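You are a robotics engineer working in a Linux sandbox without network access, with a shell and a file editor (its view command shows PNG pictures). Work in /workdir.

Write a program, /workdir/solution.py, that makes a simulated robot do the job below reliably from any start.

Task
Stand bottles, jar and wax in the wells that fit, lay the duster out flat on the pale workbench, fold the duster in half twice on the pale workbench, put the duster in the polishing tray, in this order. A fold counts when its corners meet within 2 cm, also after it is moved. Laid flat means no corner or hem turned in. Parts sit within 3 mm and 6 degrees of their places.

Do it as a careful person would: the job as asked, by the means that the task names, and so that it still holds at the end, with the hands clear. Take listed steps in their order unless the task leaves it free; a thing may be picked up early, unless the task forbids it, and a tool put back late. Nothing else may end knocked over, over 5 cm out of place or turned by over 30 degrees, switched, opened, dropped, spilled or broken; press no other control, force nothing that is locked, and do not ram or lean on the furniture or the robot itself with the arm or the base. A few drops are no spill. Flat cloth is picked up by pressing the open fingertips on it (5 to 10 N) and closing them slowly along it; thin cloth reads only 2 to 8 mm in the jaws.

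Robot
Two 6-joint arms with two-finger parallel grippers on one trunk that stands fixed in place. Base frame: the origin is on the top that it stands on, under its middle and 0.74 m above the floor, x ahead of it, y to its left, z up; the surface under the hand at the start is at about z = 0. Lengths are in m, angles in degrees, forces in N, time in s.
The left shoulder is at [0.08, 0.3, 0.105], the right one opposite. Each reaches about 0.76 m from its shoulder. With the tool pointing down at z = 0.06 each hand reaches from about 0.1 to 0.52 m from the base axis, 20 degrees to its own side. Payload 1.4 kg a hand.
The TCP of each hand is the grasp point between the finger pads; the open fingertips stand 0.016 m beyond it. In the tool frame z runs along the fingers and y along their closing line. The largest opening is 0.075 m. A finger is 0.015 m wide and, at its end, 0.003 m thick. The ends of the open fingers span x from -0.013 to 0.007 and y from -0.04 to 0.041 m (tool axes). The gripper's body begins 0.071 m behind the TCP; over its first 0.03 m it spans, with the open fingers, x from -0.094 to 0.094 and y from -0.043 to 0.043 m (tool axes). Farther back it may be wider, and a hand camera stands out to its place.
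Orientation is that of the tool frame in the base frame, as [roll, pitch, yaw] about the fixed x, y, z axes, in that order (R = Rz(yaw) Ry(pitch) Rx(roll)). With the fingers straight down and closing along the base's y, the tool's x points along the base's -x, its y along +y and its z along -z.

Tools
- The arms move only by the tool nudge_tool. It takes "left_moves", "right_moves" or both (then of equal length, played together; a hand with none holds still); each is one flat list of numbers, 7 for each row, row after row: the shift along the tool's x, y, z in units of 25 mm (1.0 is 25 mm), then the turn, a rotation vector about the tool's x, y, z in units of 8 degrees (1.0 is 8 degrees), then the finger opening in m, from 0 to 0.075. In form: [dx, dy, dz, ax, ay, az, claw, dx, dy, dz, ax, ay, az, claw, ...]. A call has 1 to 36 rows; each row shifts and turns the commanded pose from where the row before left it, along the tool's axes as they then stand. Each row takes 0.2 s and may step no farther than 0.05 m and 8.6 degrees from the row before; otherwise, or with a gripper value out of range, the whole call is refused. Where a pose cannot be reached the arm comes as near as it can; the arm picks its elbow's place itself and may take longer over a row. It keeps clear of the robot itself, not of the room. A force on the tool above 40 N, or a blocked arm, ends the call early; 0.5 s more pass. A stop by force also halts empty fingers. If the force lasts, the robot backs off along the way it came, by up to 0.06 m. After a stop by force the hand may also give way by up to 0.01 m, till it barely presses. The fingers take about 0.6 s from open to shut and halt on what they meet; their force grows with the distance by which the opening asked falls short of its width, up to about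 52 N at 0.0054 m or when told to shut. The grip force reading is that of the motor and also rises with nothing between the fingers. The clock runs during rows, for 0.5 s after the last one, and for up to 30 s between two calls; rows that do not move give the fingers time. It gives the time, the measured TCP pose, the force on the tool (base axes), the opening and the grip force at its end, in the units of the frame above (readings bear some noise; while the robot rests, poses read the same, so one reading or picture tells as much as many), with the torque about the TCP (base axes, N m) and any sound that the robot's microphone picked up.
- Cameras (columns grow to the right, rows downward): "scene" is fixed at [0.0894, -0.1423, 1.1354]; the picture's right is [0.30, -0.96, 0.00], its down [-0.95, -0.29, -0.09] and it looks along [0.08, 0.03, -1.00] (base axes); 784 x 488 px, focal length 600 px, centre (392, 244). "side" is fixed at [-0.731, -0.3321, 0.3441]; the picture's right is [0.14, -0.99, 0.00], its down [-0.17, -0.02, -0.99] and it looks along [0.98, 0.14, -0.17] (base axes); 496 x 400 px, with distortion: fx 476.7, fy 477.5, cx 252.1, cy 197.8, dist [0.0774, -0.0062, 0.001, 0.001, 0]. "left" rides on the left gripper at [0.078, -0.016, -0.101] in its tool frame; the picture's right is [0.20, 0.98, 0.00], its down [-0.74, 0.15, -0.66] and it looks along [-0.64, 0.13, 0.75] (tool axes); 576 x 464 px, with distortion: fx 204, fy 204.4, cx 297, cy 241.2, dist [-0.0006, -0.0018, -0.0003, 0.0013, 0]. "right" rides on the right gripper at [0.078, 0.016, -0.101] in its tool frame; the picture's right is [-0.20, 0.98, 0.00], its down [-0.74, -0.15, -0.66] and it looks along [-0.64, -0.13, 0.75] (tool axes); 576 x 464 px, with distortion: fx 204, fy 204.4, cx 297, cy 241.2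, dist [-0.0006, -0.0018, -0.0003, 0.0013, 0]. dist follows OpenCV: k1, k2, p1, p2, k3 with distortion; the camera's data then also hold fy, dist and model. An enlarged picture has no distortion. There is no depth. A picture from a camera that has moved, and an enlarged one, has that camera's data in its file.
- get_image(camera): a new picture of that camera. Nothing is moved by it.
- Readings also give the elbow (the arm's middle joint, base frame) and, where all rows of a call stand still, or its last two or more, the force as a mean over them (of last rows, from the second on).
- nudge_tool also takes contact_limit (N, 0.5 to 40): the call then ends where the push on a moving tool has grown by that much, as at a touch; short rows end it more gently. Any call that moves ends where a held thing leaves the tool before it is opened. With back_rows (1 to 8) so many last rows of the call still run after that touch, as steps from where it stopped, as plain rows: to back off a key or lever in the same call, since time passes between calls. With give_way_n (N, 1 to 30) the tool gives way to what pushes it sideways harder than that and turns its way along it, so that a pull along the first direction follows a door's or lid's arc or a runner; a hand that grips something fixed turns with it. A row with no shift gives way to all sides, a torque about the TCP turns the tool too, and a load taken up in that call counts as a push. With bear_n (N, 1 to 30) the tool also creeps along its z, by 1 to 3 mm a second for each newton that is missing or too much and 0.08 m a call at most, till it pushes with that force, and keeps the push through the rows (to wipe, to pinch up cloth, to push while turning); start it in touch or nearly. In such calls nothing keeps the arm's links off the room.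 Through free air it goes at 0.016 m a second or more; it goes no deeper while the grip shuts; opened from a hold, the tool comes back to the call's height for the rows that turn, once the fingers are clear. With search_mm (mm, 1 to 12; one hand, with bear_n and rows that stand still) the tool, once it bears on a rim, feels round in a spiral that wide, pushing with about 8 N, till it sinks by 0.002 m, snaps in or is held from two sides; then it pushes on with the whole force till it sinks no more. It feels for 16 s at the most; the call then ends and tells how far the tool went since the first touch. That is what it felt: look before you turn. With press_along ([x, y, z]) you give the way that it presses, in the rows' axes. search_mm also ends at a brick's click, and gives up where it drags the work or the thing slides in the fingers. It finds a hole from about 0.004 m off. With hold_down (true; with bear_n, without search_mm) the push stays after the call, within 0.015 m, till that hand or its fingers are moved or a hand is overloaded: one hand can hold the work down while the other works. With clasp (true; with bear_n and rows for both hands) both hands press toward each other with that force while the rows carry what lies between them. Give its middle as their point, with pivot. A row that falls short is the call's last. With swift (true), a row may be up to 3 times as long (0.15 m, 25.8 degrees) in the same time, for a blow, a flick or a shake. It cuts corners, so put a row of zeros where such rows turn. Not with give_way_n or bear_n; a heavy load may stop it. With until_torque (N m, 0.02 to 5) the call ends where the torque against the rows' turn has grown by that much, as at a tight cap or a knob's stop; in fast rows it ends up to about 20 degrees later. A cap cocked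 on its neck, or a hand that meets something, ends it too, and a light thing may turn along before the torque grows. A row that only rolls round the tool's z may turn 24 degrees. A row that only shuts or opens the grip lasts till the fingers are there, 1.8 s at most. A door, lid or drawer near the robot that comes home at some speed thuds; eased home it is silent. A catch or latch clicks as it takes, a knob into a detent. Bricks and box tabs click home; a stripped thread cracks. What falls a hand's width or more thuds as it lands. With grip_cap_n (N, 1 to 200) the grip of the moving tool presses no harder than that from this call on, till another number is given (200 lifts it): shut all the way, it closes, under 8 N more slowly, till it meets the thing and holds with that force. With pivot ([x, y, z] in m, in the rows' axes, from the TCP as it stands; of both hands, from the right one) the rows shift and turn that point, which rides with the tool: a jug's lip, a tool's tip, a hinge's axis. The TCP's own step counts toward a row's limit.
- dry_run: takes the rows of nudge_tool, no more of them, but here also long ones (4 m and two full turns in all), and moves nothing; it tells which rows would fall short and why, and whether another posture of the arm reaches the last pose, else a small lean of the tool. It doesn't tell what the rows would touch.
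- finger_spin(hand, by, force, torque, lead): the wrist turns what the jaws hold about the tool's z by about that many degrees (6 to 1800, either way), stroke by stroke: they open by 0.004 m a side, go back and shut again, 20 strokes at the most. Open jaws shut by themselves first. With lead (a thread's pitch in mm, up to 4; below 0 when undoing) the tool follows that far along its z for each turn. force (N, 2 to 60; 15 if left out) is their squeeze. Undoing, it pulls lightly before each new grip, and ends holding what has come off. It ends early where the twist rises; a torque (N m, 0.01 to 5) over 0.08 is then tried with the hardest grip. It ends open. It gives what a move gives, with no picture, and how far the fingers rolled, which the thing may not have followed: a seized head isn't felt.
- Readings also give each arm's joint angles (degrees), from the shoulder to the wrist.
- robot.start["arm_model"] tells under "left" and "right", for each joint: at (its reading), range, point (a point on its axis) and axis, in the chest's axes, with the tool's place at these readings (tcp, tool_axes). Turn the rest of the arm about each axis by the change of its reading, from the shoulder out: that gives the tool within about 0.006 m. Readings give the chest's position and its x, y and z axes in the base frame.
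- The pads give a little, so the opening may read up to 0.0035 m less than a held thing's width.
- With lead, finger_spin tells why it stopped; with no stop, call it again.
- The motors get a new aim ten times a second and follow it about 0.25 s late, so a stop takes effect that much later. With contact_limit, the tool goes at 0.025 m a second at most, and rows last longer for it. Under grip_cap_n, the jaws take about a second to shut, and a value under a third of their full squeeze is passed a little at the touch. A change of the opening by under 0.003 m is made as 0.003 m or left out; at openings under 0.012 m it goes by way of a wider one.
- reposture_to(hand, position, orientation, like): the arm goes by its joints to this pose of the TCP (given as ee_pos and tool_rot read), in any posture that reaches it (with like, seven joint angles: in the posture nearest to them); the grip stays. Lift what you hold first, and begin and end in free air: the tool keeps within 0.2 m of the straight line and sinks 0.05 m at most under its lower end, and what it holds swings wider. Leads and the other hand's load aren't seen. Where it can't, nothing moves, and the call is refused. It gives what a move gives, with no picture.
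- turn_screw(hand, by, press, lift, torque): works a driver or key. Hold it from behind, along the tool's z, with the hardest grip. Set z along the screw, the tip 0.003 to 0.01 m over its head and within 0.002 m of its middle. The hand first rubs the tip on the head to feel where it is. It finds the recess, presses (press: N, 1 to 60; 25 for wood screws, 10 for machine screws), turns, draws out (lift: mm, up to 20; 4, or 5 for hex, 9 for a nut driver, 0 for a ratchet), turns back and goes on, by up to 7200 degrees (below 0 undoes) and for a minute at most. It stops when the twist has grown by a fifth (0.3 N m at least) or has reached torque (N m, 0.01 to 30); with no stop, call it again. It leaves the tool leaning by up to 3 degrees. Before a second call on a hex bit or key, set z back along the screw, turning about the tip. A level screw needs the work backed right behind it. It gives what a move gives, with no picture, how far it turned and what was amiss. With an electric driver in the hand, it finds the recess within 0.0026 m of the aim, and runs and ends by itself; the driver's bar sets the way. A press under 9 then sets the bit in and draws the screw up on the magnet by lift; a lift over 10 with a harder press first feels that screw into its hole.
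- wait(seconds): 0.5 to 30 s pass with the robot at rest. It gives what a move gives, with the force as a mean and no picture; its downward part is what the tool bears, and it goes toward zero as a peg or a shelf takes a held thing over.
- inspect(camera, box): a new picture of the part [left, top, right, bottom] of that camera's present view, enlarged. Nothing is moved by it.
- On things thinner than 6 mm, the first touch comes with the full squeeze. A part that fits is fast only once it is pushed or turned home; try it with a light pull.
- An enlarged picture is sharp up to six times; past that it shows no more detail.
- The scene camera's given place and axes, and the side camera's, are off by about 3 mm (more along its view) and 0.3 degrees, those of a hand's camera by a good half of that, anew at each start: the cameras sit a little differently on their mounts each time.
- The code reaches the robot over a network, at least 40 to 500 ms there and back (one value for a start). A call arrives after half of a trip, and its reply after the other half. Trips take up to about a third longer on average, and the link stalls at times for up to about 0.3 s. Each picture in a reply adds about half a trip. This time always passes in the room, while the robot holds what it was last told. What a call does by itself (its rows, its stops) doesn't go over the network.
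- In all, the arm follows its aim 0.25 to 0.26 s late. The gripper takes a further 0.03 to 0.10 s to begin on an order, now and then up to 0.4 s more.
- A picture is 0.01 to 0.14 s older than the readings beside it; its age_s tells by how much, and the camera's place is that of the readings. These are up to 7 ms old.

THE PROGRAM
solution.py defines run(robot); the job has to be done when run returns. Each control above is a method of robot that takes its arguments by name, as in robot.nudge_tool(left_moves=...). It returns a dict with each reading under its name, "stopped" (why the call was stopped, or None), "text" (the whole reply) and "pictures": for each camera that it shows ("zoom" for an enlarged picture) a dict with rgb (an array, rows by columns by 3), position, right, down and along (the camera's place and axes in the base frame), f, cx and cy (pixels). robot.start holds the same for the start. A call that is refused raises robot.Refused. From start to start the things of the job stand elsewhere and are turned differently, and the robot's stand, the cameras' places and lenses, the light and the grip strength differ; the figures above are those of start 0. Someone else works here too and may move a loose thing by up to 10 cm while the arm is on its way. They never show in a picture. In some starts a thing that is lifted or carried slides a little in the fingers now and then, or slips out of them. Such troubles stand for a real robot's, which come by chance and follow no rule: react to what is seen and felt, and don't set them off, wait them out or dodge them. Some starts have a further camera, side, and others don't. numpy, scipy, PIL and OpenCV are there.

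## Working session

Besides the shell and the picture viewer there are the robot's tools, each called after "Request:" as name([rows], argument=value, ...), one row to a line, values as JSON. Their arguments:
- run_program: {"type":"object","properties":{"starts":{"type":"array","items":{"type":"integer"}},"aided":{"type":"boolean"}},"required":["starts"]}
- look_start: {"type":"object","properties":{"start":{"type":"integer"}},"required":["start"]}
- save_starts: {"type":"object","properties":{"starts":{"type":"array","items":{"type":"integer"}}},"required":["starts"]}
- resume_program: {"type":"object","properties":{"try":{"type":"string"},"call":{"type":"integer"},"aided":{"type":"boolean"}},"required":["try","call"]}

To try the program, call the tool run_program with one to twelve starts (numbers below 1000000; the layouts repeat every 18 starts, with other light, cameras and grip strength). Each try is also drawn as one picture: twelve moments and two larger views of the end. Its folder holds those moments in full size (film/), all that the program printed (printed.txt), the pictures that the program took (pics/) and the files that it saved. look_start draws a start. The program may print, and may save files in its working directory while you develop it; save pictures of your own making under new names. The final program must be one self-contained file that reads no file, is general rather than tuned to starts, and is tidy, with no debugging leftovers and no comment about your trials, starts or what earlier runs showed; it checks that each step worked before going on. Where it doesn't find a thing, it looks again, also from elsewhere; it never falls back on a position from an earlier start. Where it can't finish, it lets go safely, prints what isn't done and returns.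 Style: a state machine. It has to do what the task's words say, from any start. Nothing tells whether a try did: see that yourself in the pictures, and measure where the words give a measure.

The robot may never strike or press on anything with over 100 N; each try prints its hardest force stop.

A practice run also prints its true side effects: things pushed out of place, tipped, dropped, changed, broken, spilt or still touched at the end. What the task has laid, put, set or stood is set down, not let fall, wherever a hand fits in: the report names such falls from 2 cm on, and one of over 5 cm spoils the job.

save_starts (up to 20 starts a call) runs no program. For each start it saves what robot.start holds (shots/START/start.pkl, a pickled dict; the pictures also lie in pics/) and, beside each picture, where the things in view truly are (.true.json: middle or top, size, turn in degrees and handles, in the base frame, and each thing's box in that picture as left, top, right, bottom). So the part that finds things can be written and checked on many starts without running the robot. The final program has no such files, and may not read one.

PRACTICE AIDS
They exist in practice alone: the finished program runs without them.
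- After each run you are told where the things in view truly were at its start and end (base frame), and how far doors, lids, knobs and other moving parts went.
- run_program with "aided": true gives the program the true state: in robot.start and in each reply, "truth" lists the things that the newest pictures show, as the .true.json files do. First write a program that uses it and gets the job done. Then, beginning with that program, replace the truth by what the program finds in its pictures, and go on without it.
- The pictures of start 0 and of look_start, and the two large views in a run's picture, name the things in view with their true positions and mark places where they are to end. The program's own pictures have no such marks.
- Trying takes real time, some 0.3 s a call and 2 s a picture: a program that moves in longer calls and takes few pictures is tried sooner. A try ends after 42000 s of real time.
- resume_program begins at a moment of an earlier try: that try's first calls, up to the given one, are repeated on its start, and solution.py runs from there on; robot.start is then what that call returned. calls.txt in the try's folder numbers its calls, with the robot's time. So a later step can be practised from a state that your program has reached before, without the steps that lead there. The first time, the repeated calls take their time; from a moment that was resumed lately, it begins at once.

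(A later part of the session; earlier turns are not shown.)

```bash
cd /workdir; cat solution.py; cat dev/f6.py; cat dev/f2.py
```

```text
import sys; sys.path.insert(0,'/workdir/dev')
import f2
from f6 import *
def run(robot):
    job=f2.start(robot,'085_start9',330); F=job.folder
    fold2(F,job.look())
    s=Sheet(job.look()); twist(F,s.middle,vec(0.305,0.1*F.side))
    job.look()
from f2 import *
def ruck(F,p,ends,z,tag,pics=True):
    H,arm=F.hands,p.arm; L=(lambda t:lag(F,tag+t,p.spot)) if pics else (lambda t:0)
    F.come_over(p,0.017)
    for k,end in enumerate(ends):
        if k: arm.hold(OPEN,3)
        arm.follow([p.pose(0.0065)],step=0.008); H.stroke([p],closing(OPEN,end,0.005),8)
        arm.follow([p.pose(z+0.005)]*2,step=0.008)
    L('stroked')
    for aside in(0.005,-0.01,0.005,0):
        ws=vec(np.arange(arm.width-0.004,0.0125,-0.005),0,0,0); arm.hold(ws,len(ws)); H.clamp([p],0.0)
        log('     ',tag,'w',float(arm.reading('width')))
        if arm.reading('width')<0.005 or not aside: break
        arm.hold(0.025,2); arm.shift(vec(0,aside,0))
    L('shut')
def twist(F,middle,goal,angle=180):
    for arm,way in itertools.product((F.far,F.near),(1,-1)):
        first=arm.bearing((middle+goal)/2)-way*angle/2
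        def pose(t,z): R=upright(first+way*angle*t); return vec(middle+(goal-middle)*t,z)-R@FINGERTIP,R
        if all(slack(arm.joints_for(*pose(t,z)))>3 for t in(0,.5,1) for z in(0,0.05)): break
    log('twist',arm.name,way,int(first))
    p=Pinch(arm,middle,first,0,OPEN); F.hands.come_down([p])
    p0,R0=arm.aimed(); z=(p0+R0@FINGERTIP)[2]
    ts=vec([0]*8,np.linspace(0,1,27),1)
    arm.play([arm.joints_for(*pose(t,z)) for t in ts],bear_n=5,press_along=[0,0,1])
    F.rig.rise([arm],0.04)
def fold2(F,o,ends=(0.045,0.04),z=0.018,pk=peek,pics=True,dx=0.02):
    arms=F.rig.arms; closed,loose=Sheet(o).ends(vec(1,0)); v=unit(loose-closed)
    M=o.on_check_line(loose-0.018*v,-v); C=o.on_check_line(closed+0.02*v,v); log('M,C',mm(M),mm(C),'mid',mm(loose),mm(closed))
    outer,inner=F.upright_pinch(F.near,M,heading(v),OPEN),F.upright_pinch(F.far,C,heading(v),OPEN)
    (x,y),span=(M+C)/2*[1,F.side],dist(M,C)+0.003
    rim=(F.room.tray.outline()[:,1]*F.side).max()
    lift=F.abreast(x,span,[(y,z,0) for z in(0.04,0.08,0.13,0.18)])
    out=[(y-0.06,0.2,0),(rim+0.02,0.205,0),(rim-0.08,0.205,0)]
    lay=[(rim+a,b,0) for a,b in((-0.075,0.168),(0,0.125),(0.06,0.085),(0.12,0.06),(0.19,0.055),(0.25,0.035),(0.28,0.015))]
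    leave=[(rim+0.28+a,b,0.03) for a,b in((0.015,0.02),(0.045,0.022),(0.07,0.028),(0.075,0.07))]
    course=F.abreast(x+dx,span,out+lay+leave); log('   poses',[[ang(p[1]) for p in course[k]] for k in(2,5,9)])
    ruck(F,outer,ends,z,'M',pics); ruck(F,inner,ends,z,'C',False)
    F.hands.run(arms,lines(arms,lift+lift[3:]*2,0.02,7.5)); pk(F,'hang',vec(x,y*F.side),0.12,0.2)
    F.hands.run(arms,lines(arms,course[:3]+course[2:3]*3,0.025,7.5)); pk(F,'out',vec(x,(rim-0.05)*F.side),0.12,0.2)
    F.hands.run(arms,lines(arms,course[3:5],0.015,7.5)); pk(F,'touch',vec(x,rim*F.side),0.12,0.16)
    F.hands.run(arms,lines(arms,course[5:7],0.015,7.5)); pk(F,'rim',vec(x,(rim+0.05)*F.side),0.12,0.1)
    F.hands.run(arms,lines(arms,course[7:-4],0.015,7.5))
    F.release(course[-4:],0.03)
from w import *
def peek(F,tag,at,size=0.2,top=0.06):
    rig=F.rig; pts=np.array([vec(at[:2]+np.array([a*.11,b*size]),z) for a in(-1,1) for b in(-1,1) for z in(0,top)])
    if 'side' in G.side: rig.close_up('side',G.side['side'],pts)
    else: rig.close_up('scene',rig.scene,pts)
    log(' ',tag,[float(a.reading('width')) for a in rig.arms],[mm(a.tip()) for a in rig.arms],mm(corners()),gaps())
GIVE=(3,10,4)
def ridge(F,outline,gather=0.07,bias=0.0,force=7,end=0.09):
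    sheet=Sheet(outline); right,left=sheet.ends(vec(0,1)); along=unit(left-right); middle=sheet.middle+bias*toward(heading(along)-90)
    P=F.hands.together(*(F.hands.pinches(arm,middle+arm.side*(end+gather/2)*along,heading(along)-90,OPEN,-arm.side*gather/2*along) for arm in F.rig.arms))
    log('ridge',[(mm(p.spot),p.lean) for p in P])
    F.hands.come_down(P)
    steps=np.linspace(0,1,9); F.hands.press(P,vec([0]*9,steps,1,1),None,force)
    peek(F,'pushed',middle)
    F.rig.rise(F.rig.arms,0.07); peek(F,'left',middle)
def wishes(F,spots,z,w,yaw=0): return [Wish(arm,vec(spots[arm is F.near],z),upright(yaw),w,GIVE) for arm in F.rig.arms]
def straddle(F,outline,z=0.02,bias=0.0):
    sheet=Sheet(outline); closed,loose=sheet.ends(vec(1,0)); across=unit(loose-closed); off=vec(0,bias*F.side); arms=F.rig.arms
    spots=[closed+0.022*across+off,loose-0.019*across+off]
    course=grant(F.room,[wishes(F,spots,h,OPEN,heading(across)) for h in(z,0.045,0.07,0.09)])[::-1]
    log('straddle',mm(spots))
    for arm,pose in zip(arms,course[0]): F.room.travel(arm,arm.joints_for(*pose),OPEN)
    F.rig.follow(arms,course[1:3],step=0.015); F.rig.settle(arms,course[2])
    F.rig.follow(arms,course[3:],step=0.01); F.rig.settle(arms,course[3]); peek(F,'down',sheet.middle)
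    F.rig.hold(arms,vec(np.arange(0.069,0.0125,-0.007),0,0,0),12); F.rig.hold(arms,rows=2,grip_cap_n=40); F.rig.hold(arms,grip_cap_n=200); peek(F,'shut',sheet.middle)
    for a in arms: a.holding=True
    return spots
def abreast(F,x,span,stations):
    return grant(F.room,[wishes(F,[vec(x+k*span/2,F.side*y) for k in(-1,1)],z,w) for y,z,w in stations])
def lay(F,spots,L=0.15):
    (x,y),span=np.mean(spots,0)*[1,F.side],dist(*spots)+0.003; arms=F.rig.arms
    lift=[(y,z,0) for z in(0.04,0.08,0.13,L+0.025)]
    lay=[(y,z,0) for y,z in((0.1,L+0.025),(0.18,L+0.022),(0.265,L+0.018),(0.26,L+0.003),(0.17,L-0.022),(0.11,0.09),(0.06,0.045),(0.025,0.015))]
    leave=[(0.01,0.02,0.03),(-0.02,0.022,0.03),(-0.045,0.028,0.03),(-0.05,0.07,0.03)]
    course=abreast(F,x,span,lift+lay+leave)
    F.hands.run(arms,lines(arms,course[:4]+course[3:4]*3,0.02,7.5)); peek(F,'hang',vec(x,y*F.side),0.12,0.2)
    F.hands.run(arms,lines(arms,course[4:7]+course[6:7]*3,0.025,7.5)); peek(F,'out',vec(x,0.25*F.side),0.12,0.2)
    F.hands.run(arms,lines(arms,course[7:9],0.015,7.5)); peek(F,'touch',vec(x,0.2*F.side),0.12,0.16)
    F.hands.run(arms,lines(arms,course[9:-4],0.02,7.5))
    F.release(course[-4:],0.03)
def start(robot,run,n):
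    job,name=load_job(robot,run,n); G.side={'side':load(glob.glob(f'/workdir/shots/{run.split("start")[1]}/pics/*side.png')[0])} if glob.glob(f'/workdir/shots/{run.split("start")[1]}/pics/*side.png') else {}
    G.rec.start=dict(G.rec.start,pictures=dict(G.rec.start.get('pictures',{}),**G.side)); install(); return job
def lag(F,tag,at,pic=True):
    rig=F.rig; pts=np.array([vec(at[:2]+np.array([a*.03,b*.05]),z) for a in(-1,1) for b in(-1,1) for z in(0,0.045)])
    rig.close_up('side',G.side['side'],pts); C=corners(); o=np.argsort(C[:,1]); lo,hi=sorted(o[:2]),sorted(o[2:])
    log('   ',tag,'w',float(F.near.reading('width')),'z',mm(F.near.tip()[2]),'len',mm([C[0,1]-C[1,1],C[3,1]-C[2,1]]),'d',mm((C[0]-C[3])[:2]),mm((C[1]-C[2])[:2]))
def trial(F,spot,yaw,ends,force,z,pace=0.005):
    H,arm=F.hands,F.near; log('trial',mm(spot),ends,force,z); p=F.upright_pinch(arm,spot,yaw,OPEN)
    if arm.tip()[2]>0.1: F.come_over(p,0.014)
    else: arm.hold(OPEN,2); arm.follow([p.pose(0.014)]); arm.settle(*p.pose(0.014))
    arm.follow([p.pose(0.006)],step=0.008); lag(F,'before',spot)
    for end in ends:
        arm.hold(OPEN,3); H.stroke([p],closing(OPEN,end,pace),force); arm.follow([p.pose(z)]*2,step=0.008); lag(F,'stroke',spot)
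    ws=vec(np.arange(end-0.008,0.013,-0.008),0,0,0); arm.hold(ws,len(ws)); arm.hold(rows=2,grip_cap_n=40); arm.hold(grip_cap_n=200); lag(F,'shut',spot)
    arm.follow([p.pose(0.06)],step=0.015); lag(F,'up',vec(spot,0)); arm.follow([p.pose(0.012)],step=0.015)
    for k,w in enumerate((0.025,0.025,0.03)):
        arm.follow([p.pose(0.014)]); arm.hold(w,2); arm.follow([p.pose(0.005)],step=0.008); H.stroke([p],[w]*7+list(np.arange(w,OPEN,0.007))+[OPEN]*2,6)
    arm.follow([p.pose(0.03)],step=0.015); lag(F,'undone',spot)
def come_over(F,pinch,height,hold_z=0.03):
    arm,other,pose=pinch.arm,F.rig.other(pinch.arm),pinch.pose(height)
    ws=[Wish(arm,vec(pinch.spot,0.065),pinch.R,pinch.width,(10,10,10))]
    if other.holding:
        place=vec(other.tip()[:2],hold_z)
        aside=grant(F.room,[[Wish(other,place,upright(other.attitude[0]),give=(3,10,3)),Wish(arm,vec(pinch.spot,0.008),pose[1],pinch.width,FIXED)]])[0][0]
        log('   aside',ang(aside[1])); other.follow([aside],step=0.015); other.settle(*aside); ws.append(Wish(other,place,aside[1],give=FIXED))
    F.room.travel(arm,arm.joints_for(*grant(F.room,[ws])[0][0]),pinch.width)
    arm.follow([pose],step=0.015); arm.settle(*pose)
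def ang(Rm):
    yaw=heading(Rm[:,1])-90; roll=np.degrees(np.arcsin(Rm[2,1])); z=rot_z(-yaw)@Rm[:,2]
    return 'yaw%4d roll%4d lean%4d'%(yaw,roll,np.degrees(np.arctan2(z[0],-z[2])))
def ruck2(F,p,ends,z):
    H,arm=F.hands,p.arm; come_over(F,p,0.016); arm.follow([p.pose(0.006)],step=0.008); lag(F,'before',p.spot)
    for k,end in enumerate(ends):
        if k: arm.follow([p.pose(0.018)]*2,step=0.008); arm.hold(OPEN,3); arm.follow([p.pose(0.007)],step=0.008)
        H.stroke([p],closing(OPEN,end,0.005),8); lag(F,'stroke',p.spot)
    arm.follow([p.pose(z+0.005)]*2,step=0.008); lag(F,'raised',p.spot)
    arm.hold(0.0,3); H.clamp([p],0.0); lag(F,'shut',p.spot); log('   w',[float(a.reading('width')) for a in F.rig.arms])
def take2(F,o,ends_e,ends_c,z=0.018,bias=0.0,lean_c=0):
    closed,loose=Sheet(o).ends(vec(1,0)); v=unit(loose-closed); off=vec(0,bias*F.side)
    spots=[closed+0.022*v+off,loose-0.018*v+off]
    ruck2(F,F.upright_pinch(F.near,spots[1],heading(v),OPEN),ends_e,z)
    ruck2(F,Pinch(F.far,spots[0],heading(v),lean_c,OPEN),ends_c,z)
    return spots
def strokes(F,p,ends):
    H,arm=F.hands,p.arm; arm.follow([p.pose(0.006)],step=0.008)
    for k,end in enumerate(ends):
        if k: arm.follow([p.pose(0.018)]*2,step=0.008); arm.hold(OPEN,3); arm.follow([p.pose(0.007)],step=0.008)
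        H.stroke([p],closing(OPEN,end,0.005),8); lag(F,'stroke',p.spot); log('     tip',mm(arm.tip()),mm(corners()[:,:2]))
def shut(F,p,z,lean):
    arm=p.arm; q=Pinch(arm,p.spot,p.yaw,lean,OPEN)
    arm.follow([p.pose(z+0.005),q.pose(z+0.002)],step=0.008); arm.settle(*q.pose(z))
    for k in range(4):
        arm.hold(vec(0.013,0,0,0),4); F.hands.clamp([q],0.0); lag(F,'shut',p.spot); log('     w',[float(a.reading('width')) for a in F.rig.arms],mm(arm.tip()),mm(corners()[:,:2]))
        if arm.reading('width')<0.005: break
        arm.hold(0.025,2); arm.follow([(q.pose(z)[0]+[0,0.005*(-1)**k,0],q.pose(z)[1])])
def take3(F,o,ends_e,ends_c,z=0.018,bias=0.0,lean_e=-42,lean_c=10,lean_c2=30):
    closed,loose=Sheet(o).ends(vec(1,0)); v=unit(loose-closed); off=vec(0,bias*F.side)
    spots=[closed+0.022*v+off,loose-0.018*v+off]
    p=F.upright_pinch(F.near,spots[1],heading(v),OPEN); F.come_over(p,0.016); strokes(F,p,ends_e); shut(F,p,z,lean_e)
    p=Pinch(F.far,spots[0],heading(v),lean_c,OPEN); arm=F.far
    log('   gaps',[mm(F.room.clearance(arm,arm.joints_for(*p.pose(h)),OPEN,touching=True)) for h in(0,0.03,0.065)],mm(F.room.clearance(F.near,F.near.motor_joints(),0,touching=True,others=False)))
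    ws=[Wish(arm,vec(p.spot,0.065),p.R,OPEN,(10,10,10)),Wish(F.near,F.near.tip(),F.near.pose()[1],give=FIXED)]
    F.room.travel(arm,arm.joints_for(*grant(F.room,[ws])[0][0]),OPEN); arm.follow([p.pose(0.016)],step=0.015); arm.settle(*p.pose(0.016))
    strokes(F,p,ends_c); shut(F,p,z,lean_c2)
    return spots
def shut(F,p,z):
    arm=p.arm; arm.follow([p.pose(z+0.005)]*2,step=0.008)
    for k in range(4):
        ws=vec(np.arange(arm.width-0.004,0.0125,-0.004),0,0,0); arm.hold(ws,len(ws)); F.hands.clamp([p],0.0); lag(F,'shut',p.spot); log('     w',[float(a.reading('width')) for a in F.rig.arms],mm(arm.tip()),mm(corners()[:,:2]))
        if arm.reading('width')<0.005: break
        arm.hold(0.025,2); arm.follow([(p.pose(z+0.005)[0]+[0,0.005*(-1)**k,0],p.pose(z)[1])])
def take3(F,o,ends_e,ends_c,z=0.018,bias=0.0,lean_c=20):
    closed,loose=Sheet(o).ends(vec(1,0)); v=unit(loose-closed); off=vec(0,bias*F.side)
    spots=[closed+0.022*v+off,loose-0.018*v+off]
    p=F.upright_pinch(F.near,spots[1],heading(v),OPEN); F.come_over(p,0.016); strokes(F,p,ends_e); shut(F,p,z)
    p=Pinch(F.far,spots[0],heading(v),lean_c,OPEN); arm=F.far
    aside=grant(F.room,[[Wish(F.near,vec(spots[1],0.025),upright(heading(v)),give=(3,10,3)),Wish(arm,vec(p.spot,0.012),p.R,OPEN,FIXED)]])[0][0]
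    log('   aside',ang(aside[1])); F.near.follow([aside],step=0.015); F.near.settle(*aside)
    held=Wish(F.near,vec(spots[1],0.025),aside[1],give=FIXED)
    way=[c[0] for c in grant(F.room,[[Wish(arm,vec(p.spot-[0,dy*F.side],h),p.R,OPEN,(10,10,10)),held] for dy,h in((0,0.05),(0.03,0.07),(0.08,0.09))])][::-1]
    F.room.travel(arm,arm.joints_for(*way[0]),OPEN); arm.follow(way[1:]+[p.pose(0.018)],step=0.015); arm.settle(*p.pose(0.018)); lag(F,'over',p.spot); peek(F,'over',p.spot+[0.07,0])
    strokes(F,p,ends_c); shut(F,p,z)
    return spots
```

```bash
cd /workdir; cat parts/85_fold.py
```

```text
# ------------------------------------------- folding the duster and putting it away

HALF, HEM_DEPTH, PACKET = SIDE / 2, 0.03, 0.002
STRIP_X, FOLD_EDGE_Y = 0.215, 0.01
ROLLING, STEADY, FREE, FIXED = (3, 4, 14), (3, 8, 4), (10, 10, 10), (0.01, 0.01, 0.01)


def is_flat(outline):
    return outline.share > 0.92 and Sheet(outline).fits(SIDE, SIDE, 0.012, 0.012, 0.009)


def is_strip(outline):
    return Sheet(outline).fits(SIDE, HALF, 0.012, 0.009, 0.01)


def is_packet(outline):
    return Sheet(outline).fits(HALF, HALF, 0.016, 0.012, 0.012)


class Wish:
    """Where a hand's fingertips are to be, and the tool axes liked there.

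    Give tells how readily the hand turns away from these: about the vertical, the closing line and the tool's x.
    """

    def __init__(self, arm, place, R, width=0.0, give=ROLLING):
        self.arm, self.place, self.R, self.width, self.give = arm, place, R, width, np.array(give, float)

    def pitched(self, angle):
        """The turns that swing the fingertips outward by about that angle."""
        turn = self.R.T @ vec(toward(self.arm.bearing(self.place) - 90), 0) * angle
        return vec(0, turn[1], turn[0]) / self.give * (self.give > 1)

    def pose(self, turns):
        a, b, c = turns * self.give
        R = rot_z(a) @ self.R @ rot_y(b) @ rot_x(c)
        return self.place - R @ FINGERTIP, R


def grant(room, stations):
    """For each station's wishes, the nearest poses that the arms can take side by side."""
    def lacks(wishes, turns):
        parts, balls = [], []
        for wish, own in zip(wishes, turns.reshape(-1, 3)):
            q = wish.arm.joints_for(*wish.pose(own))
            gap = room.clearance(wish.arm, q, wish.width, touching=True, others=False)
            parts += [6 - np.minimum(q - JOINT_LOW, JOINT_HIGH - q), 7 - 1000 * gap]
            balls.append(wish.arm.spheres(q, wish.width))
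        return np.maximum(vec(*parts, 32 - 1000 * ball_gap(*balls) if len(balls) == 2 else 0), 0)

    def best(wishes, firsts):
        fits = [least_squares(lambda x: vec(x - 5, 3 * lacks(wishes, x - 5)), first + 5, max_nfev=60, xtol=1e-4, ftol=1e-3)
                for first in firsts]
        return min(fits, key=lambda fit: fit.cost).x - 5

    course, turns, random = [], None, np.random.default_rng(0)
    for wishes in stations:
        if turns is not None:
            turns = best(wishes, [turns])
        if turns is None or lacks(wishes, turns).max() > 1:
            turns = best(wishes, [vec(*(wish.pitched(angle) for wish in wishes)) + random.normal(0, 1, 3 * len(wishes))
                                  for angle in range(0, 56, 5)])
        if lacks(wishes, turns).max() > 3:
            raise Setback(f"the hands cannot get to {np.round(wishes[0].place, 2)}")
        course.append([wish.pose(own) for wish, own in zip(wishes, turns.reshape(-1, 3))])
    return course


class Folder:
    """Folds the duster by lifting it along the line of the fold and laying it down, and draws it into the tray."""

    def __init__(self, hands):
        self.hands, self.room, self.rig = hands, hands.room, hands.rig
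        self.side = self.room.open_side
        self.near, self.far = self.rig.arms[::self.side]

    def fold_sheet(self, outline):
        """The first fold: it leaves a strip that lies across the robot's front with its open edge away."""
        hands, arms = self.hands, self.rig.arms
        right, left = Sheet(outline).ends(vec(0, 1))
        along = unit(left - right)
        spots = outline.on_check_line(left - 0.015 * along, -along), outline.on_check_line(right + 0.015 * along, along)
        turn, span = heading(spots[0] - spots[1]) - 90, dist(*spots) + 0.004
        pinches = hands.together(*(hands.pinches(arm, spot, turn - 90 * arm.side, PINCH) for arm, spot in zip(arms, spots)))
        if pinches is None:
            raise Setback("the middles of the duster's sides are out of reach")
        hands.take(pinches)
        hands.carry(arms, [bar(np.mean(spots, 0), 0.19, span, (-90, 90), turn)], 0.02)
        stations = (0.29, 0.19), (0.3, 0.16), (0.12, 0.07), (0.05, 0.025), (0, 0.008)
        hands.carry(arms, [bar(vec(STRIP_X + x, 0.025 * self.side), z, span, (-90, 90)) for x, z in stations])
        hands.let_go(arms, 0.02)

    def come_over(self, pinch, height):
        """Bring a hand over its spot, from the side if the other already holds the cloth and has to tilt away."""
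        arm, other = pinch.arm, self.rig.other(pinch.arm)
        approach, neighbour = [(0, 0.065)], []
        if other.holding:
            place = vec(other.tip()[:2], 0.025)
            aside = grant(self.room, [[Wish(other, place, upright(other.attitude[0])),
                                       Wish(arm, vec(pinch.spot, 0.012), pinch.R, pinch.width, FIXED)]])[0][0]
            other.follow([aside], step=0.015)
            other.settle(*aside)
            approach, neighbour = [(0, 0.05), (0.03, 0.07), (0.08, 0.09)], [Wish(other, place, aside[1], give=FIXED)]
        wishes = [Wish(arm, vec(pinch.spot + [0, arm.side * y], z), pinch.R, pinch.width, FREE) for y, z in approach]
        first, *rest = [poses[0] for poses in grant(self.room, [[wish, *neighbour] for wish in wishes])[::-1]]
        self.room.travel(arm, arm.joints_for(*first), pinch.width)
        if arm.follow([*rest, pinch.pose(height)], step=0.015):
            raise Setback("the fingers met something on their way down")
        arm.settle(*pinch.pose(height))

    def upright_pinch(self, arm, spot, yaw, width, **options):
        for lean in sorted(range(-12, 13, 3), key=abs):
            pinch = Pinch(arm, spot, yaw, lean, width, **options)
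            if slack(arm.joints_for(*pinch.pose(0.022))) > 3:
                return pinch
        raise Setback(f"the {arm.name} hand cannot stand upright on the duster")

    def ruck(self, pinch, strokes):
        """Take both layers: strokes make them stand up between the fingers, which then close clear of the bench."""
        hands, arm = self.hands, pinch.arm
        self.come_over(pinch, 0.017)
        for end in strokes:
            arm.hold(OPEN, 3)
            arm.follow([pinch.pose(0.0065)], step=0.008)
            hands.stroke([pinch], closing(OPEN, end, 0.005), 8)
            arm.follow([pinch.pose(0.023)] * 2, step=0.008)
        for aside in (0.005, -0.01, 0.005, 0):
            widths = vec(np.arange(arm.width - 0.004, 0.0125, -0.004), 0, 0, 0)
            arm.hold(widths, len(widths))
            hands.clamp([pinch], 0.0)
            if arm.reading("width") < 0.005 or not aside:
                break
            arm.hold(0.025, 2)
            arm.shift(vec(0, aside, 0))

    def grip_hem(self, pinch):
        """Take an edge of the packet, one finger on the bench and one on the cloth."""
        self.come_over(pinch, 0.022)
        pinch.arm.follow([pinch.pose(0.011)], step=0.008)
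        self.hands.stroke([pinch], closing(pinch.width), 6)
        self.hands.clamp([pinch], 0.012)

    def abreast(self, x, span, stations, near_give=ROLLING):
        """The poses of both hands, one behind the other along x, for stations (y, z, opening)."""
        hands = [(arm, x + span / 2, near_give) if arm is self.near else (arm, x - span / 2, ROLLING) for arm in self.rig.arms]
        return grant(self.room, [[Wish(arm, vec(own_x, self.side * y, z), upright(0), width, give) for arm, own_x, give in hands]
                                 for y, z, width in stations])

    def release(self, course, width):
        """Open the fingers while moving on, so that the held edge drops ahead."""
        arms = self.rig.arms
        paths = lines(arms, course, 0.006, 7.5)
        self.rig.play(arms, paths, np.minimum(0.013 + 0.01 * np.arange(len(paths[0])), width))
        for arm in arms:
            arm.holding = False

    def fold_strip(self, outline):
        """The second fold: it leaves a packet with the new fold toward the tray."""
        arms = self.rig.arms
        closed, loose = Sheet(outline).ends(vec(1, 0))
        across = unit(loose - closed)
        outer = self.upright_pinch(self.near, loose - 0.018 * across, heading(across), OPEN)
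        inner = self.upright_pinch(self.far, closed + 0.022 * across, heading(across), OPEN)
        (x, y), span = (outer.spot + inner.spot) / 2 * [1, self.side], dist(outer.spot, inner.spot) + 0.003
        lift = [(y, z, 0) for z in (0.04, 0.08, 0.13, 0.175)]
        out = [(0.1, 0.175, 0), (0.18, 0.172, 0), (0.265, 0.168, 0)]
        lay = [(0.26, 0.153, 0), (0.17, 0.128, 0), (0.11, 0.09, 0), (0.06, 0.045, 0), (0.025, 0.015, 0)]
        leave = [(0.01, 0.02, 0.03), (-0.02, 0.022, 0.03), (-0.045, 0.028, 0.03), (-0.05, 0.07, 0.03)]
        course = self.abreast(x, span, lift + out + lay + leave, STEADY)
        self.ruck(inner, (0.045, 0.022))
        self.ruck(outer, (0.022,))
        for poses, step in ((course[:4] + course[3:4] * 3, 0.02), (course[4:7] + course[6:7] * 3, 0.025), (course[7:-4], 0.017)):
            self.hands.run(arms, lines(arms, poses, step, 7.5))
        self.release(course[-4:], 0.03)

    def loading_place(self, sheet):
        """Where the tray stands to take the packet, and the x of the middle of its free floor there."""
        yaw = self.room.tray.yaw + wrap(90 - self.room.tray.yaw, 180)
        offset = (rot_z(yaw)[:2, :2] @ FREE_FLOOR)[0]
        return vec(0.3 - 0.6 * offset, sheet.ends(vec(0, self.side))[0][1] - 0.155 * self.side, yaw), 0.3 + 0.4 * offset

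    def misplacement(self, sheet):
        """The way from where the packet lies to where both hands best reach its fold and the tray can come alongside."""
        return vec(self.loading_place(sheet)[1] - sheet.middle[0], self.side * FOLD_EDGE_Y - sheet.ends(vec(0, self.side))[0][1])

    def push_packet(self, sheet):
        pinch = next(self.hands.pinches(self.near, sheet.middle, 0, OPEN, self.misplacement(sheet)), None)
        if pinch is None:
            raise Setback("the folded duster is out of reach")
        self.hands.push([pinch])

    def draw_into_tray(self, outline):
        """Take the packet by its fold, draw it over the rim, and lay it on the tray's floor."""
        corners = Sheet(outline).corners
        inner, outer = sorted(corners[np.argsort(self.side * corners[:, 1])[:2]], key=lambda corner: corner[0])
        along, width = unit(outer - inner), HEM_DEPTH + 0.007
        inward = self.side * toward(heading(along) + 90)
        pinches = [self.upright_pinch(arm, outline.edge_from(place, inward) + (HEM_DEPTH - width / 2) * inward, heading(along),
                                      width, drift=inward * width / 2, step=PACKET)
                   for arm, place in ((self.near, outer - 0.021 * along), (self.far, inner + 0.021 * along))]
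        (x, y), span = (pinches[0].end + pinches[1].end) / 2 * [1, self.side], dist(pinches[0].end, pinches[1].end) + 0.002
        goal_x, end = self.room.tray.to_base(vec(FREE_FLOOR, 0))[:2] * [1, self.side] - [0, 0.068]
        lift = self.abreast(x, span, [(y + 0.003, 0.03, 0), (y + 0.01, 0.06, 0)])
        draw = [(stop, 0.065, 0) for stop in np.linspace(y - 0.03, end + 0.03, 5)] + [(end + 0.008, 0.04, 0), (end, 0.024, 0)]
        course = self.abreast(goal_x, span, draw + [(end - 0.01, 0.034, 0.026), (end - 0.02, 0.05, 0.026), (end - 0.02, 0.09, 0.026)])
        for pinch in pinches:
            self.grip_hem(pinch)
        self.hands.run(self.rig.arms, lines(self.rig.arms, lift + course[:-3], 0.015, 7.5))
        self.release(course[-3:], 0.026)
```

```bash
cd /workdir; cat parts/70_hands.py parts/90_job.py
```

```text
# ---------------------------------------------------------- handling the duster

HOVER, ELBOW_EASY = 0.05, 38


class Pinch:
    """A way to pinch cloth: where the open fingertips come down, and the hand's drift in closing.

    With a step, the finger toward which the hand drifts stands that much higher than the other.
    """

    def __init__(self, arm, spot, yaw, lean, width, drift=(0, 0), step=0.0):
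        self.arm, self.spot, self.yaw, self.lean, self.width, self.step = arm, spot, yaw, lean, width, step
        self.R, self.drift = attitude(yaw, lean), vec(drift, 0)
        self.end = spot + self.drift[:2]

    def pose(self, height=0.0, closed=0.0):
        """The tool's pose with the fingertips at a height and closed by a share of the way."""
        R = rot(np.cross(unit(self.drift), UP) * np.degrees(self.step / max(self.width * (1 - closed), 0.02))) @ self.R
        return vec(self.spot, height) + closed * self.drift - R @ FINGERTIP, R

    def postures(self):
        """Joint angles and openings: hovering, set down, and shut."""
        return [(self.arm.joints_for(*self.pose(z, closed)), self.width * (1 - closed)) for z, closed in ((HOVER, 0), (0, 0), (0, 1))]

    def balls(self):
        return [self.arm.spheres(q, width) for q, width in self.postures]


def closing(width, end=0.0, pace=0.004):
    """Openings, row by row, for pressing, then closing slowly; the last bit is one step, as the gripper needs."""
    return [width] * 10 + list(np.arange(width, max(end, 0.013) - 0.0005, -pace)) + [end] * (1 if end else 4)


def downward(pinches):
    """The way down in the axes of the hands that make these pinches."""
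    return unit(sum(pinch.R.T @ -UP for pinch in pinches)).tolist()


class Hands:
    """Pinching, carrying and laying cloth with one arm or both."""

    def __init__(self, room):
        self.room, self.rig = room, room.rig

    def holders(self):
        return [arm for arm in self.rig.arms if arm.holding]

    def pinches(self, arm, spot, yaw, width, drift=(0, 0)):
        """The pinches on a spot that an arm can make, by their lean about the closing line, upright first."""
        for lean in sorted(range(-45, 46, 5), key=abs):
            pinch = Pinch(arm, spot, yaw, lean, width, drift)
            if all(slack(q) > 3 for q, _ in pinch.postures) and all(
                    self.room.clearance(arm, q, w, touching=True, others=False) > 0.004 for q, w in pinch.postures):
                yield pinch

    @staticmethod
    def apart(both):
        return all(ball_gap(a, b) > 0.028 for a, b in itertools.product(*(pinch.balls for pinch in both)))

    def together(self, left, right):
        """Of the pinches open to the two hands, the most upright two that keep the arms apart, or None."""
        return next(filter(self.apart, sorted(itertools.product(left, right), key=lambda both: sum(p.lean ** 2 for p in both))), None)

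    def come_down(self, pinches):
        """Bring the open fingertips to just above the cloth."""
        rig, arms = self.rig, [pinch.arm for pinch in pinches]
        for pinch in pinches:
            self.room.make_way(pinch.arm, [q for q, _ in pinch.postures])
        for pinch in pinches:
            self.room.travel(pinch.arm, pinch.postures[0][0], pinch.width)
        rig.settle(arms, [pinch.pose(HOVER) for pinch in pinches], 0.004)
        if rig.follow(arms, [[pinch.pose(0.025) for pinch in pinches]], step=0.015):
            raise Setback("the fingers met something on their way down")
        rig.settle(arms, [pinch.pose(0.025) for pinch in pinches])
        rig.follow(arms, [[pinch.pose(0.007) for pinch in pinches]], step=0.008)

    def take(self, pinches):
        """Press the open fingertips on the cloth and close them slowly."""
        self.come_down(pinches)
        self.stroke(pinches, closing(pinches[0].width), 7)
        self.clamp(pinches, 0.008)

    def clamp(self, pinches, lift):
        """Squeeze with the full force, lift a little, and check that there is cloth between the fingers."""
        rig, arms = self.rig, [pinch.arm for pinch in pinches]
        rig.hold(arms, rows=2, grip_cap_n=40)
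        rig.rise(arms, lift, grip_cap_n=200)
        for arm, pinch in zip(arms, pinches):
            arm.attitude, arm.holding = (pinch.yaw, pinch.lean), arm.reading("width") > 0.001
        if not all(arm.holding for arm in arms):
            self.undo(pinches)
            rig.rise(arms, 0.04)
            raise Setback("a pinch took no cloth")

    def press(self, pinches, shares, widths, force):
        """Bear on the bench while the hands go through shares of their drift, with these openings."""
        arms = [pinch.arm for pinch in pinches]
        heights = [(p + R @ FINGERTIP)[2] for p, R in (arm.aimed() for arm in arms)]
        paths = [[pinch.arm.joints_for(*pinch.pose(z, share)) for share in shares] for pinch, z in zip(pinches, heights)]
        return self.rig.play(arms, paths, widths, bear_n=force, press_along=downward(pinches))

    def stroke(self, pinches, widths, force):
        """Bear on the bench while the opening runs through the widths and the hands drift along."""
        widths = np.array(widths)
        for _ in range(4):
            if not self.press(pinches, 1 - widths / pinches[0].width, widths, force):
                break
            widths = widths[abs(widths - np.mean([pinch.arm.reading("width") for pinch in pinches])).argmin():]

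    def undo(self, pinches):
        """Undo pinches on the bench: the opening fingers spread the gathered cloth again."""
        width = pinches[0].width
        self.rig.follow([pinch.arm for pinch in pinches], [[pinch.pose(0.006, 1) for pinch in pinches]], step=0.008)
        self.stroke(pinches, [0.0] * 8 + list(np.arange(0.013, width, 0.004)) + [width] * 2, 5)
        for pinch in pinches:
            pinch.arm.holding = False

    def push(self, pinches):
        """Slide lying cloth under the open fingertips, as far as the pinches drift."""
        self.come_down(pinches)
        steps = np.linspace(0, 1, 3 + int(np.linalg.norm(pinches[0].drift) / 0.008))
        self.press(pinches, vec([0] * 9, steps, 1, 1), None, 5)
        self.rig.rise([pinch.arm for pinch in pinches], 0.04)

    def let_go(self, arms, width=0.03):
        self.rig.hold(arms, width, 2)
        for arm in arms:
            arm.holding = False
        self.rig.rise(arms, 0.04)

    def pose(self, arm, tip, roll, lean, liked=0):
        """The pose with the fingertips at a place whose outward pitch is nearest to the liked one."""
        for pitch in sorted(range(-30, 100, 2), key=lambda pitch: abs(pitch - liked)):
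            R = rot_z(arm.bearing(tip)) @ rot_y(-pitch) @ attitude(roll, lean)
            q = arm.joints_for(tip - R @ FINGERTIP, R)
            if slack(q) > 4 and q[2] > ELBOW_EASY and self.room.clearance(arm, q, 0.0, touching=True, others=False) > 0.004:
                return tip - R @ FINGERTIP, R
        raise Setback(f"the {arm.name} hand cannot get to {np.round(tip, 2)}")

    def course(self, arms, stations):
        """The arms' poses, a short way apart, through stations that give (x, y, z, yaw, lean) for each fingertip."""
        stops = np.array([[vec(at[:3], wrap(at[3] - arm.bearing(at)), at[4]) for arm, at in zip(arms, station)]
                          for station in stations])
        poses = []
        for last, move in zip(stops, np.diff(stops, axis=0)):
            count = int(1 + max(np.linalg.norm(move[:, :3], axis=1).max() / 0.05, abs(move[:, 3]).max() / 15))
            for k in range(1, count + 1):
                poses.append(self.poses(arms, last + move * k / count))
        return poses

    def poses(self, arms, stop):
        """Poses for (x, y, z, roll, lean) of each hand; two hands pitch as far as it takes to keep them apart."""
        for pitch in range(0, 61, 6):
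            poses = [self.pose(arm, at[:3], np.clip(at[3], -105, 105), at[4], pitch) for arm, at in zip(arms, stop)]
            if len(arms) == 1 or self.gap([arm.joints_for(*pose) for arm, pose in zip(arms, poses)]) > 0.025:
                return poses
        raise Setback("the arms would meet")

    def gap(self, joints, width=0.0):
        return ball_gap(*(arm.spheres(q, width) for arm, q in zip(self.rig.arms, joints)))

    def carry(self, arms, stations, step=0.03):
        paths = lines(arms, self.course(arms, [[vec(arm.tip(), arm.attitude) for arm in arms], *stations]), step, 6)
        if len(arms) == 1:
            self.room.make_way(arms[0], paths[0][::3])
        self.run(arms, paths)
        for arm, at in zip(arms, stations[-1]):
            arm.attitude = at[3:]

    def run(self, arms, paths, **options):
        stopped = self.rig.play(arms, paths, **options)
        for arm in arms:
            arm.holding = arm.holding and arm.reading("width") > 0.001
        if stopped or not all(arm.holding for arm in arms):
            raise Setback(stopped or "the duster slipped out of the fingers")

    def shake(self, arms, times):
        """Jerk the hanging cloth up and down so that its tangles drop out."""
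        poses = [arm.aimed() for arm in arms]
        drops = (0.06, 0.0) * times + (0.0,) * 4
        self.run(arms, [[arm.joints_for(p - drop * UP, R) for drop in drops] for arm, (p, R) in zip(arms, poses)], swift=True)


# ------------------------------------------------------------ the state machine

class Job:
    """The states of the job; each does one step, checks what it finds, and names the state that follows."""

    def __init__(self, robot):
        self.rig, self.tray = Rig(robot), Tray(make_containers())
        self.room = Room(self.rig, self.tray)
        self.hands = Hands(self.room)
        self.spreader = self.folder = self.home = None

    def look(self):
        ys = sorted(y * self.room.open_side for y in (-0.17, 0.3))
        return see_duster(self.room, (0.1, ys[0]), (min(self.room.front, 0.56), ys[1]))

    def survey(self):
        rig, room, tray = self.rig, self.room, self.tray
        scene = rig.picture("scene")
        room.survey(scene)
        if tray.find(scene) < 0.3:
            room.clear_view(patch((0.1, -0.25), (0.55, 0.25)))
            raise Setback("the tray is not to be seen")
        tray.find_containers(scene)
        find_containers(room)
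        self.home = vec(tray.middle, tray.yaw)
        return "calibrate"

    def calibrate(self):
        for arm in self.rig.arms:
            if not arm.calibrated:
                find_tray(self.room)
                calibrate(self.room, arm)
        return "stand_containers"

    def stand_containers(self):
        find_containers(self.room)
        if all(map(self.tray.seated, self.tray.containers)):
            return "park_tray"
        errand = next_errand(self.room)
        if errand:
            errand.run()
        else:
            slide_tray(self.room, vec(0.28, 0, self.tray.yaw + 20 * (dist(self.tray.middle, (0.28, 0)) < 0.02)))
        return "stand_containers"

    def park_tray(self):
        room, tray = self.room, self.tray
        if not room.open_side:
            room.open_side = 1 if search_duster(room).middle[1] > 0 else -1
            self.spreader, self.folder = Spreader(self.hands), Folder(self.hands)
        find_tray(room)
        slide_tray(room, vec(0.28, -0.295 * room.open_side, tray.yaw + wrap(90 - tray.yaw, 180)))
        return "fetch_duster"

    def fetch_duster(self):
        rim = search_duster(self.room).rim
        if abs(rim[:, 1].mean() - self.spreader.centre_y) > 0.17:
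            self.spreader.toss(see_duster(self.room, rim.min(0) - 0.02, rim.max(0) + 0.02, level=0.015))
        return "spread_duster"

    def spread_duster(self):
        outline = self.look()
        if abs(outline.rim[:, 1].mean() - self.spreader.centre_y) > 0.22:
            return "fetch_duster"
        if is_flat(outline):
            return "fold_once"
        self.spreader.step(outline)
        return "spread_duster"

    def fold_once(self):
        outline = self.look()
        if not is_flat(outline):
            return "spread_duster"
        self.folder.fold_sheet(outline)
        return "fold_again"

    def fold_again(self):
        outline = self.look()
        if not is_strip(outline):
            return "spread_duster"
        self.folder.fold_strip(outline)
        return "bring_tray"

    def bring_tray(self):
        outline = self.look()
        if not is_packet(outline):
            return "park_tray"
        sheet = Sheet(outline)
        if (abs(self.folder.misplacement(sheet)) > (0.03, 0.04)).any():
            self.folder.push_packet(sheet)
            return "bring_tray"
        find_tray(self.room)
        slide_tray(self.room, self.folder.loading_place(sheet)[0], 0.008)
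        return "stow_duster"

    def stow_duster(self):
        outline = self.look()
        if not is_packet(outline) or self.tray.gap(outline.rim).min() == 0:
            return "return_tray"
        if dist(self.folder.loading_place(Sheet(outline))[0][:2], self.tray.middle) > 0.02:
            return "bring_tray"
        self.folder.draw_into_tray(outline)
        return "return_tray"

    def return_tray(self):
        room, tray = self.room, self.tray
        find_containers(room)
        outline = see_duster(room, tray.outline().min(0)[:2], tray.outline().max(0)[:2], level=FLOOR + 0.004)
        tray.cloth = tray.to_local(np.column_stack([outline.rim, 0 * outline.rim[:, 0]]))[:, :2]
        if not is_packet(outline) or (abs(tray.cloth) > TRAY_INNER + 0.002).any():
            return "park_tray"
        if dist(tray.middle, self.home[:2]) > 0.02 or abs(wrap(tray.yaw - self.home[2])) > 6:
            slide_tray(room, self.home, 0.015)
            return "return_tray"
        return "done" if all(map(tray.seated, tray.containers)) else "stand_containers"

    def let_go(self):
        """Bring what the hands hold down to the bench, open them, and raise them."""
        rig, held = self.rig, self.hands.holders()
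        if held and max(arm.tip()[2] for arm in held) > 0.05:
            middle = np.mean([arm.tip()[:2] for arm in held], 0)
            way = np.clip(middle, (0.2, -0.1), (0.33, 0.1)) - middle
            with contextlib.suppress(Setback):
                self.hands.carry(held, [[vec(arm.tip()[:2] + way, 0.04, *arm.attitude) for arm in held]])
            with contextlib.suppress(Setback):
                rig.rise(held, 0.04 - min(arm.tip()[2] for arm in held), contact_limit=15)
        low = [arm for arm in rig.arms if arm in held or arm.tip()[2] < 0.04]
        if low:
            with contextlib.suppress(Setback):
                self.hands.let_go(low)


# For each state: how often it may be entered, and what is not done if the job ends there.
STATES = {"survey": (3, "nothing is done"),
          "calibrate": (4, "nothing is done"),
          "stand_containers": (16, "the containers are not all in their wells"),
          "park_tray": (8, "the duster is not laid flat, folded or put away"),
          "fetch_duster": (12, "the duster is not laid flat, folded or put away"),
          "spread_duster": (40, "the duster is not laid flat, folded or put away"),
          "fold_once": (8, "the duster is not folded or put away"),
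          "fold_again": (8, "the duster is not folded twice or put away"),
          "bring_tray": (14, "the duster is not in the tray"),
          "stow_duster": (6, "the duster is not in the tray"),
          "return_tray": (10, "the tray is not back in its place")}


def run(robot):
    job, state, entered = Job(robot), "survey", dict.fromkeys(STATES, 0)
    while state != "done":
        entered[state] += 1
        if entered[state] > STATES[state][0]:
            print("Not finished:", STATES[state][1])
            return
        try:
            state = getattr(job, state)()
        except (Setback, robot.Refused) as trouble:
            print(f"{state}: {trouble}")
            job.let_go()
```

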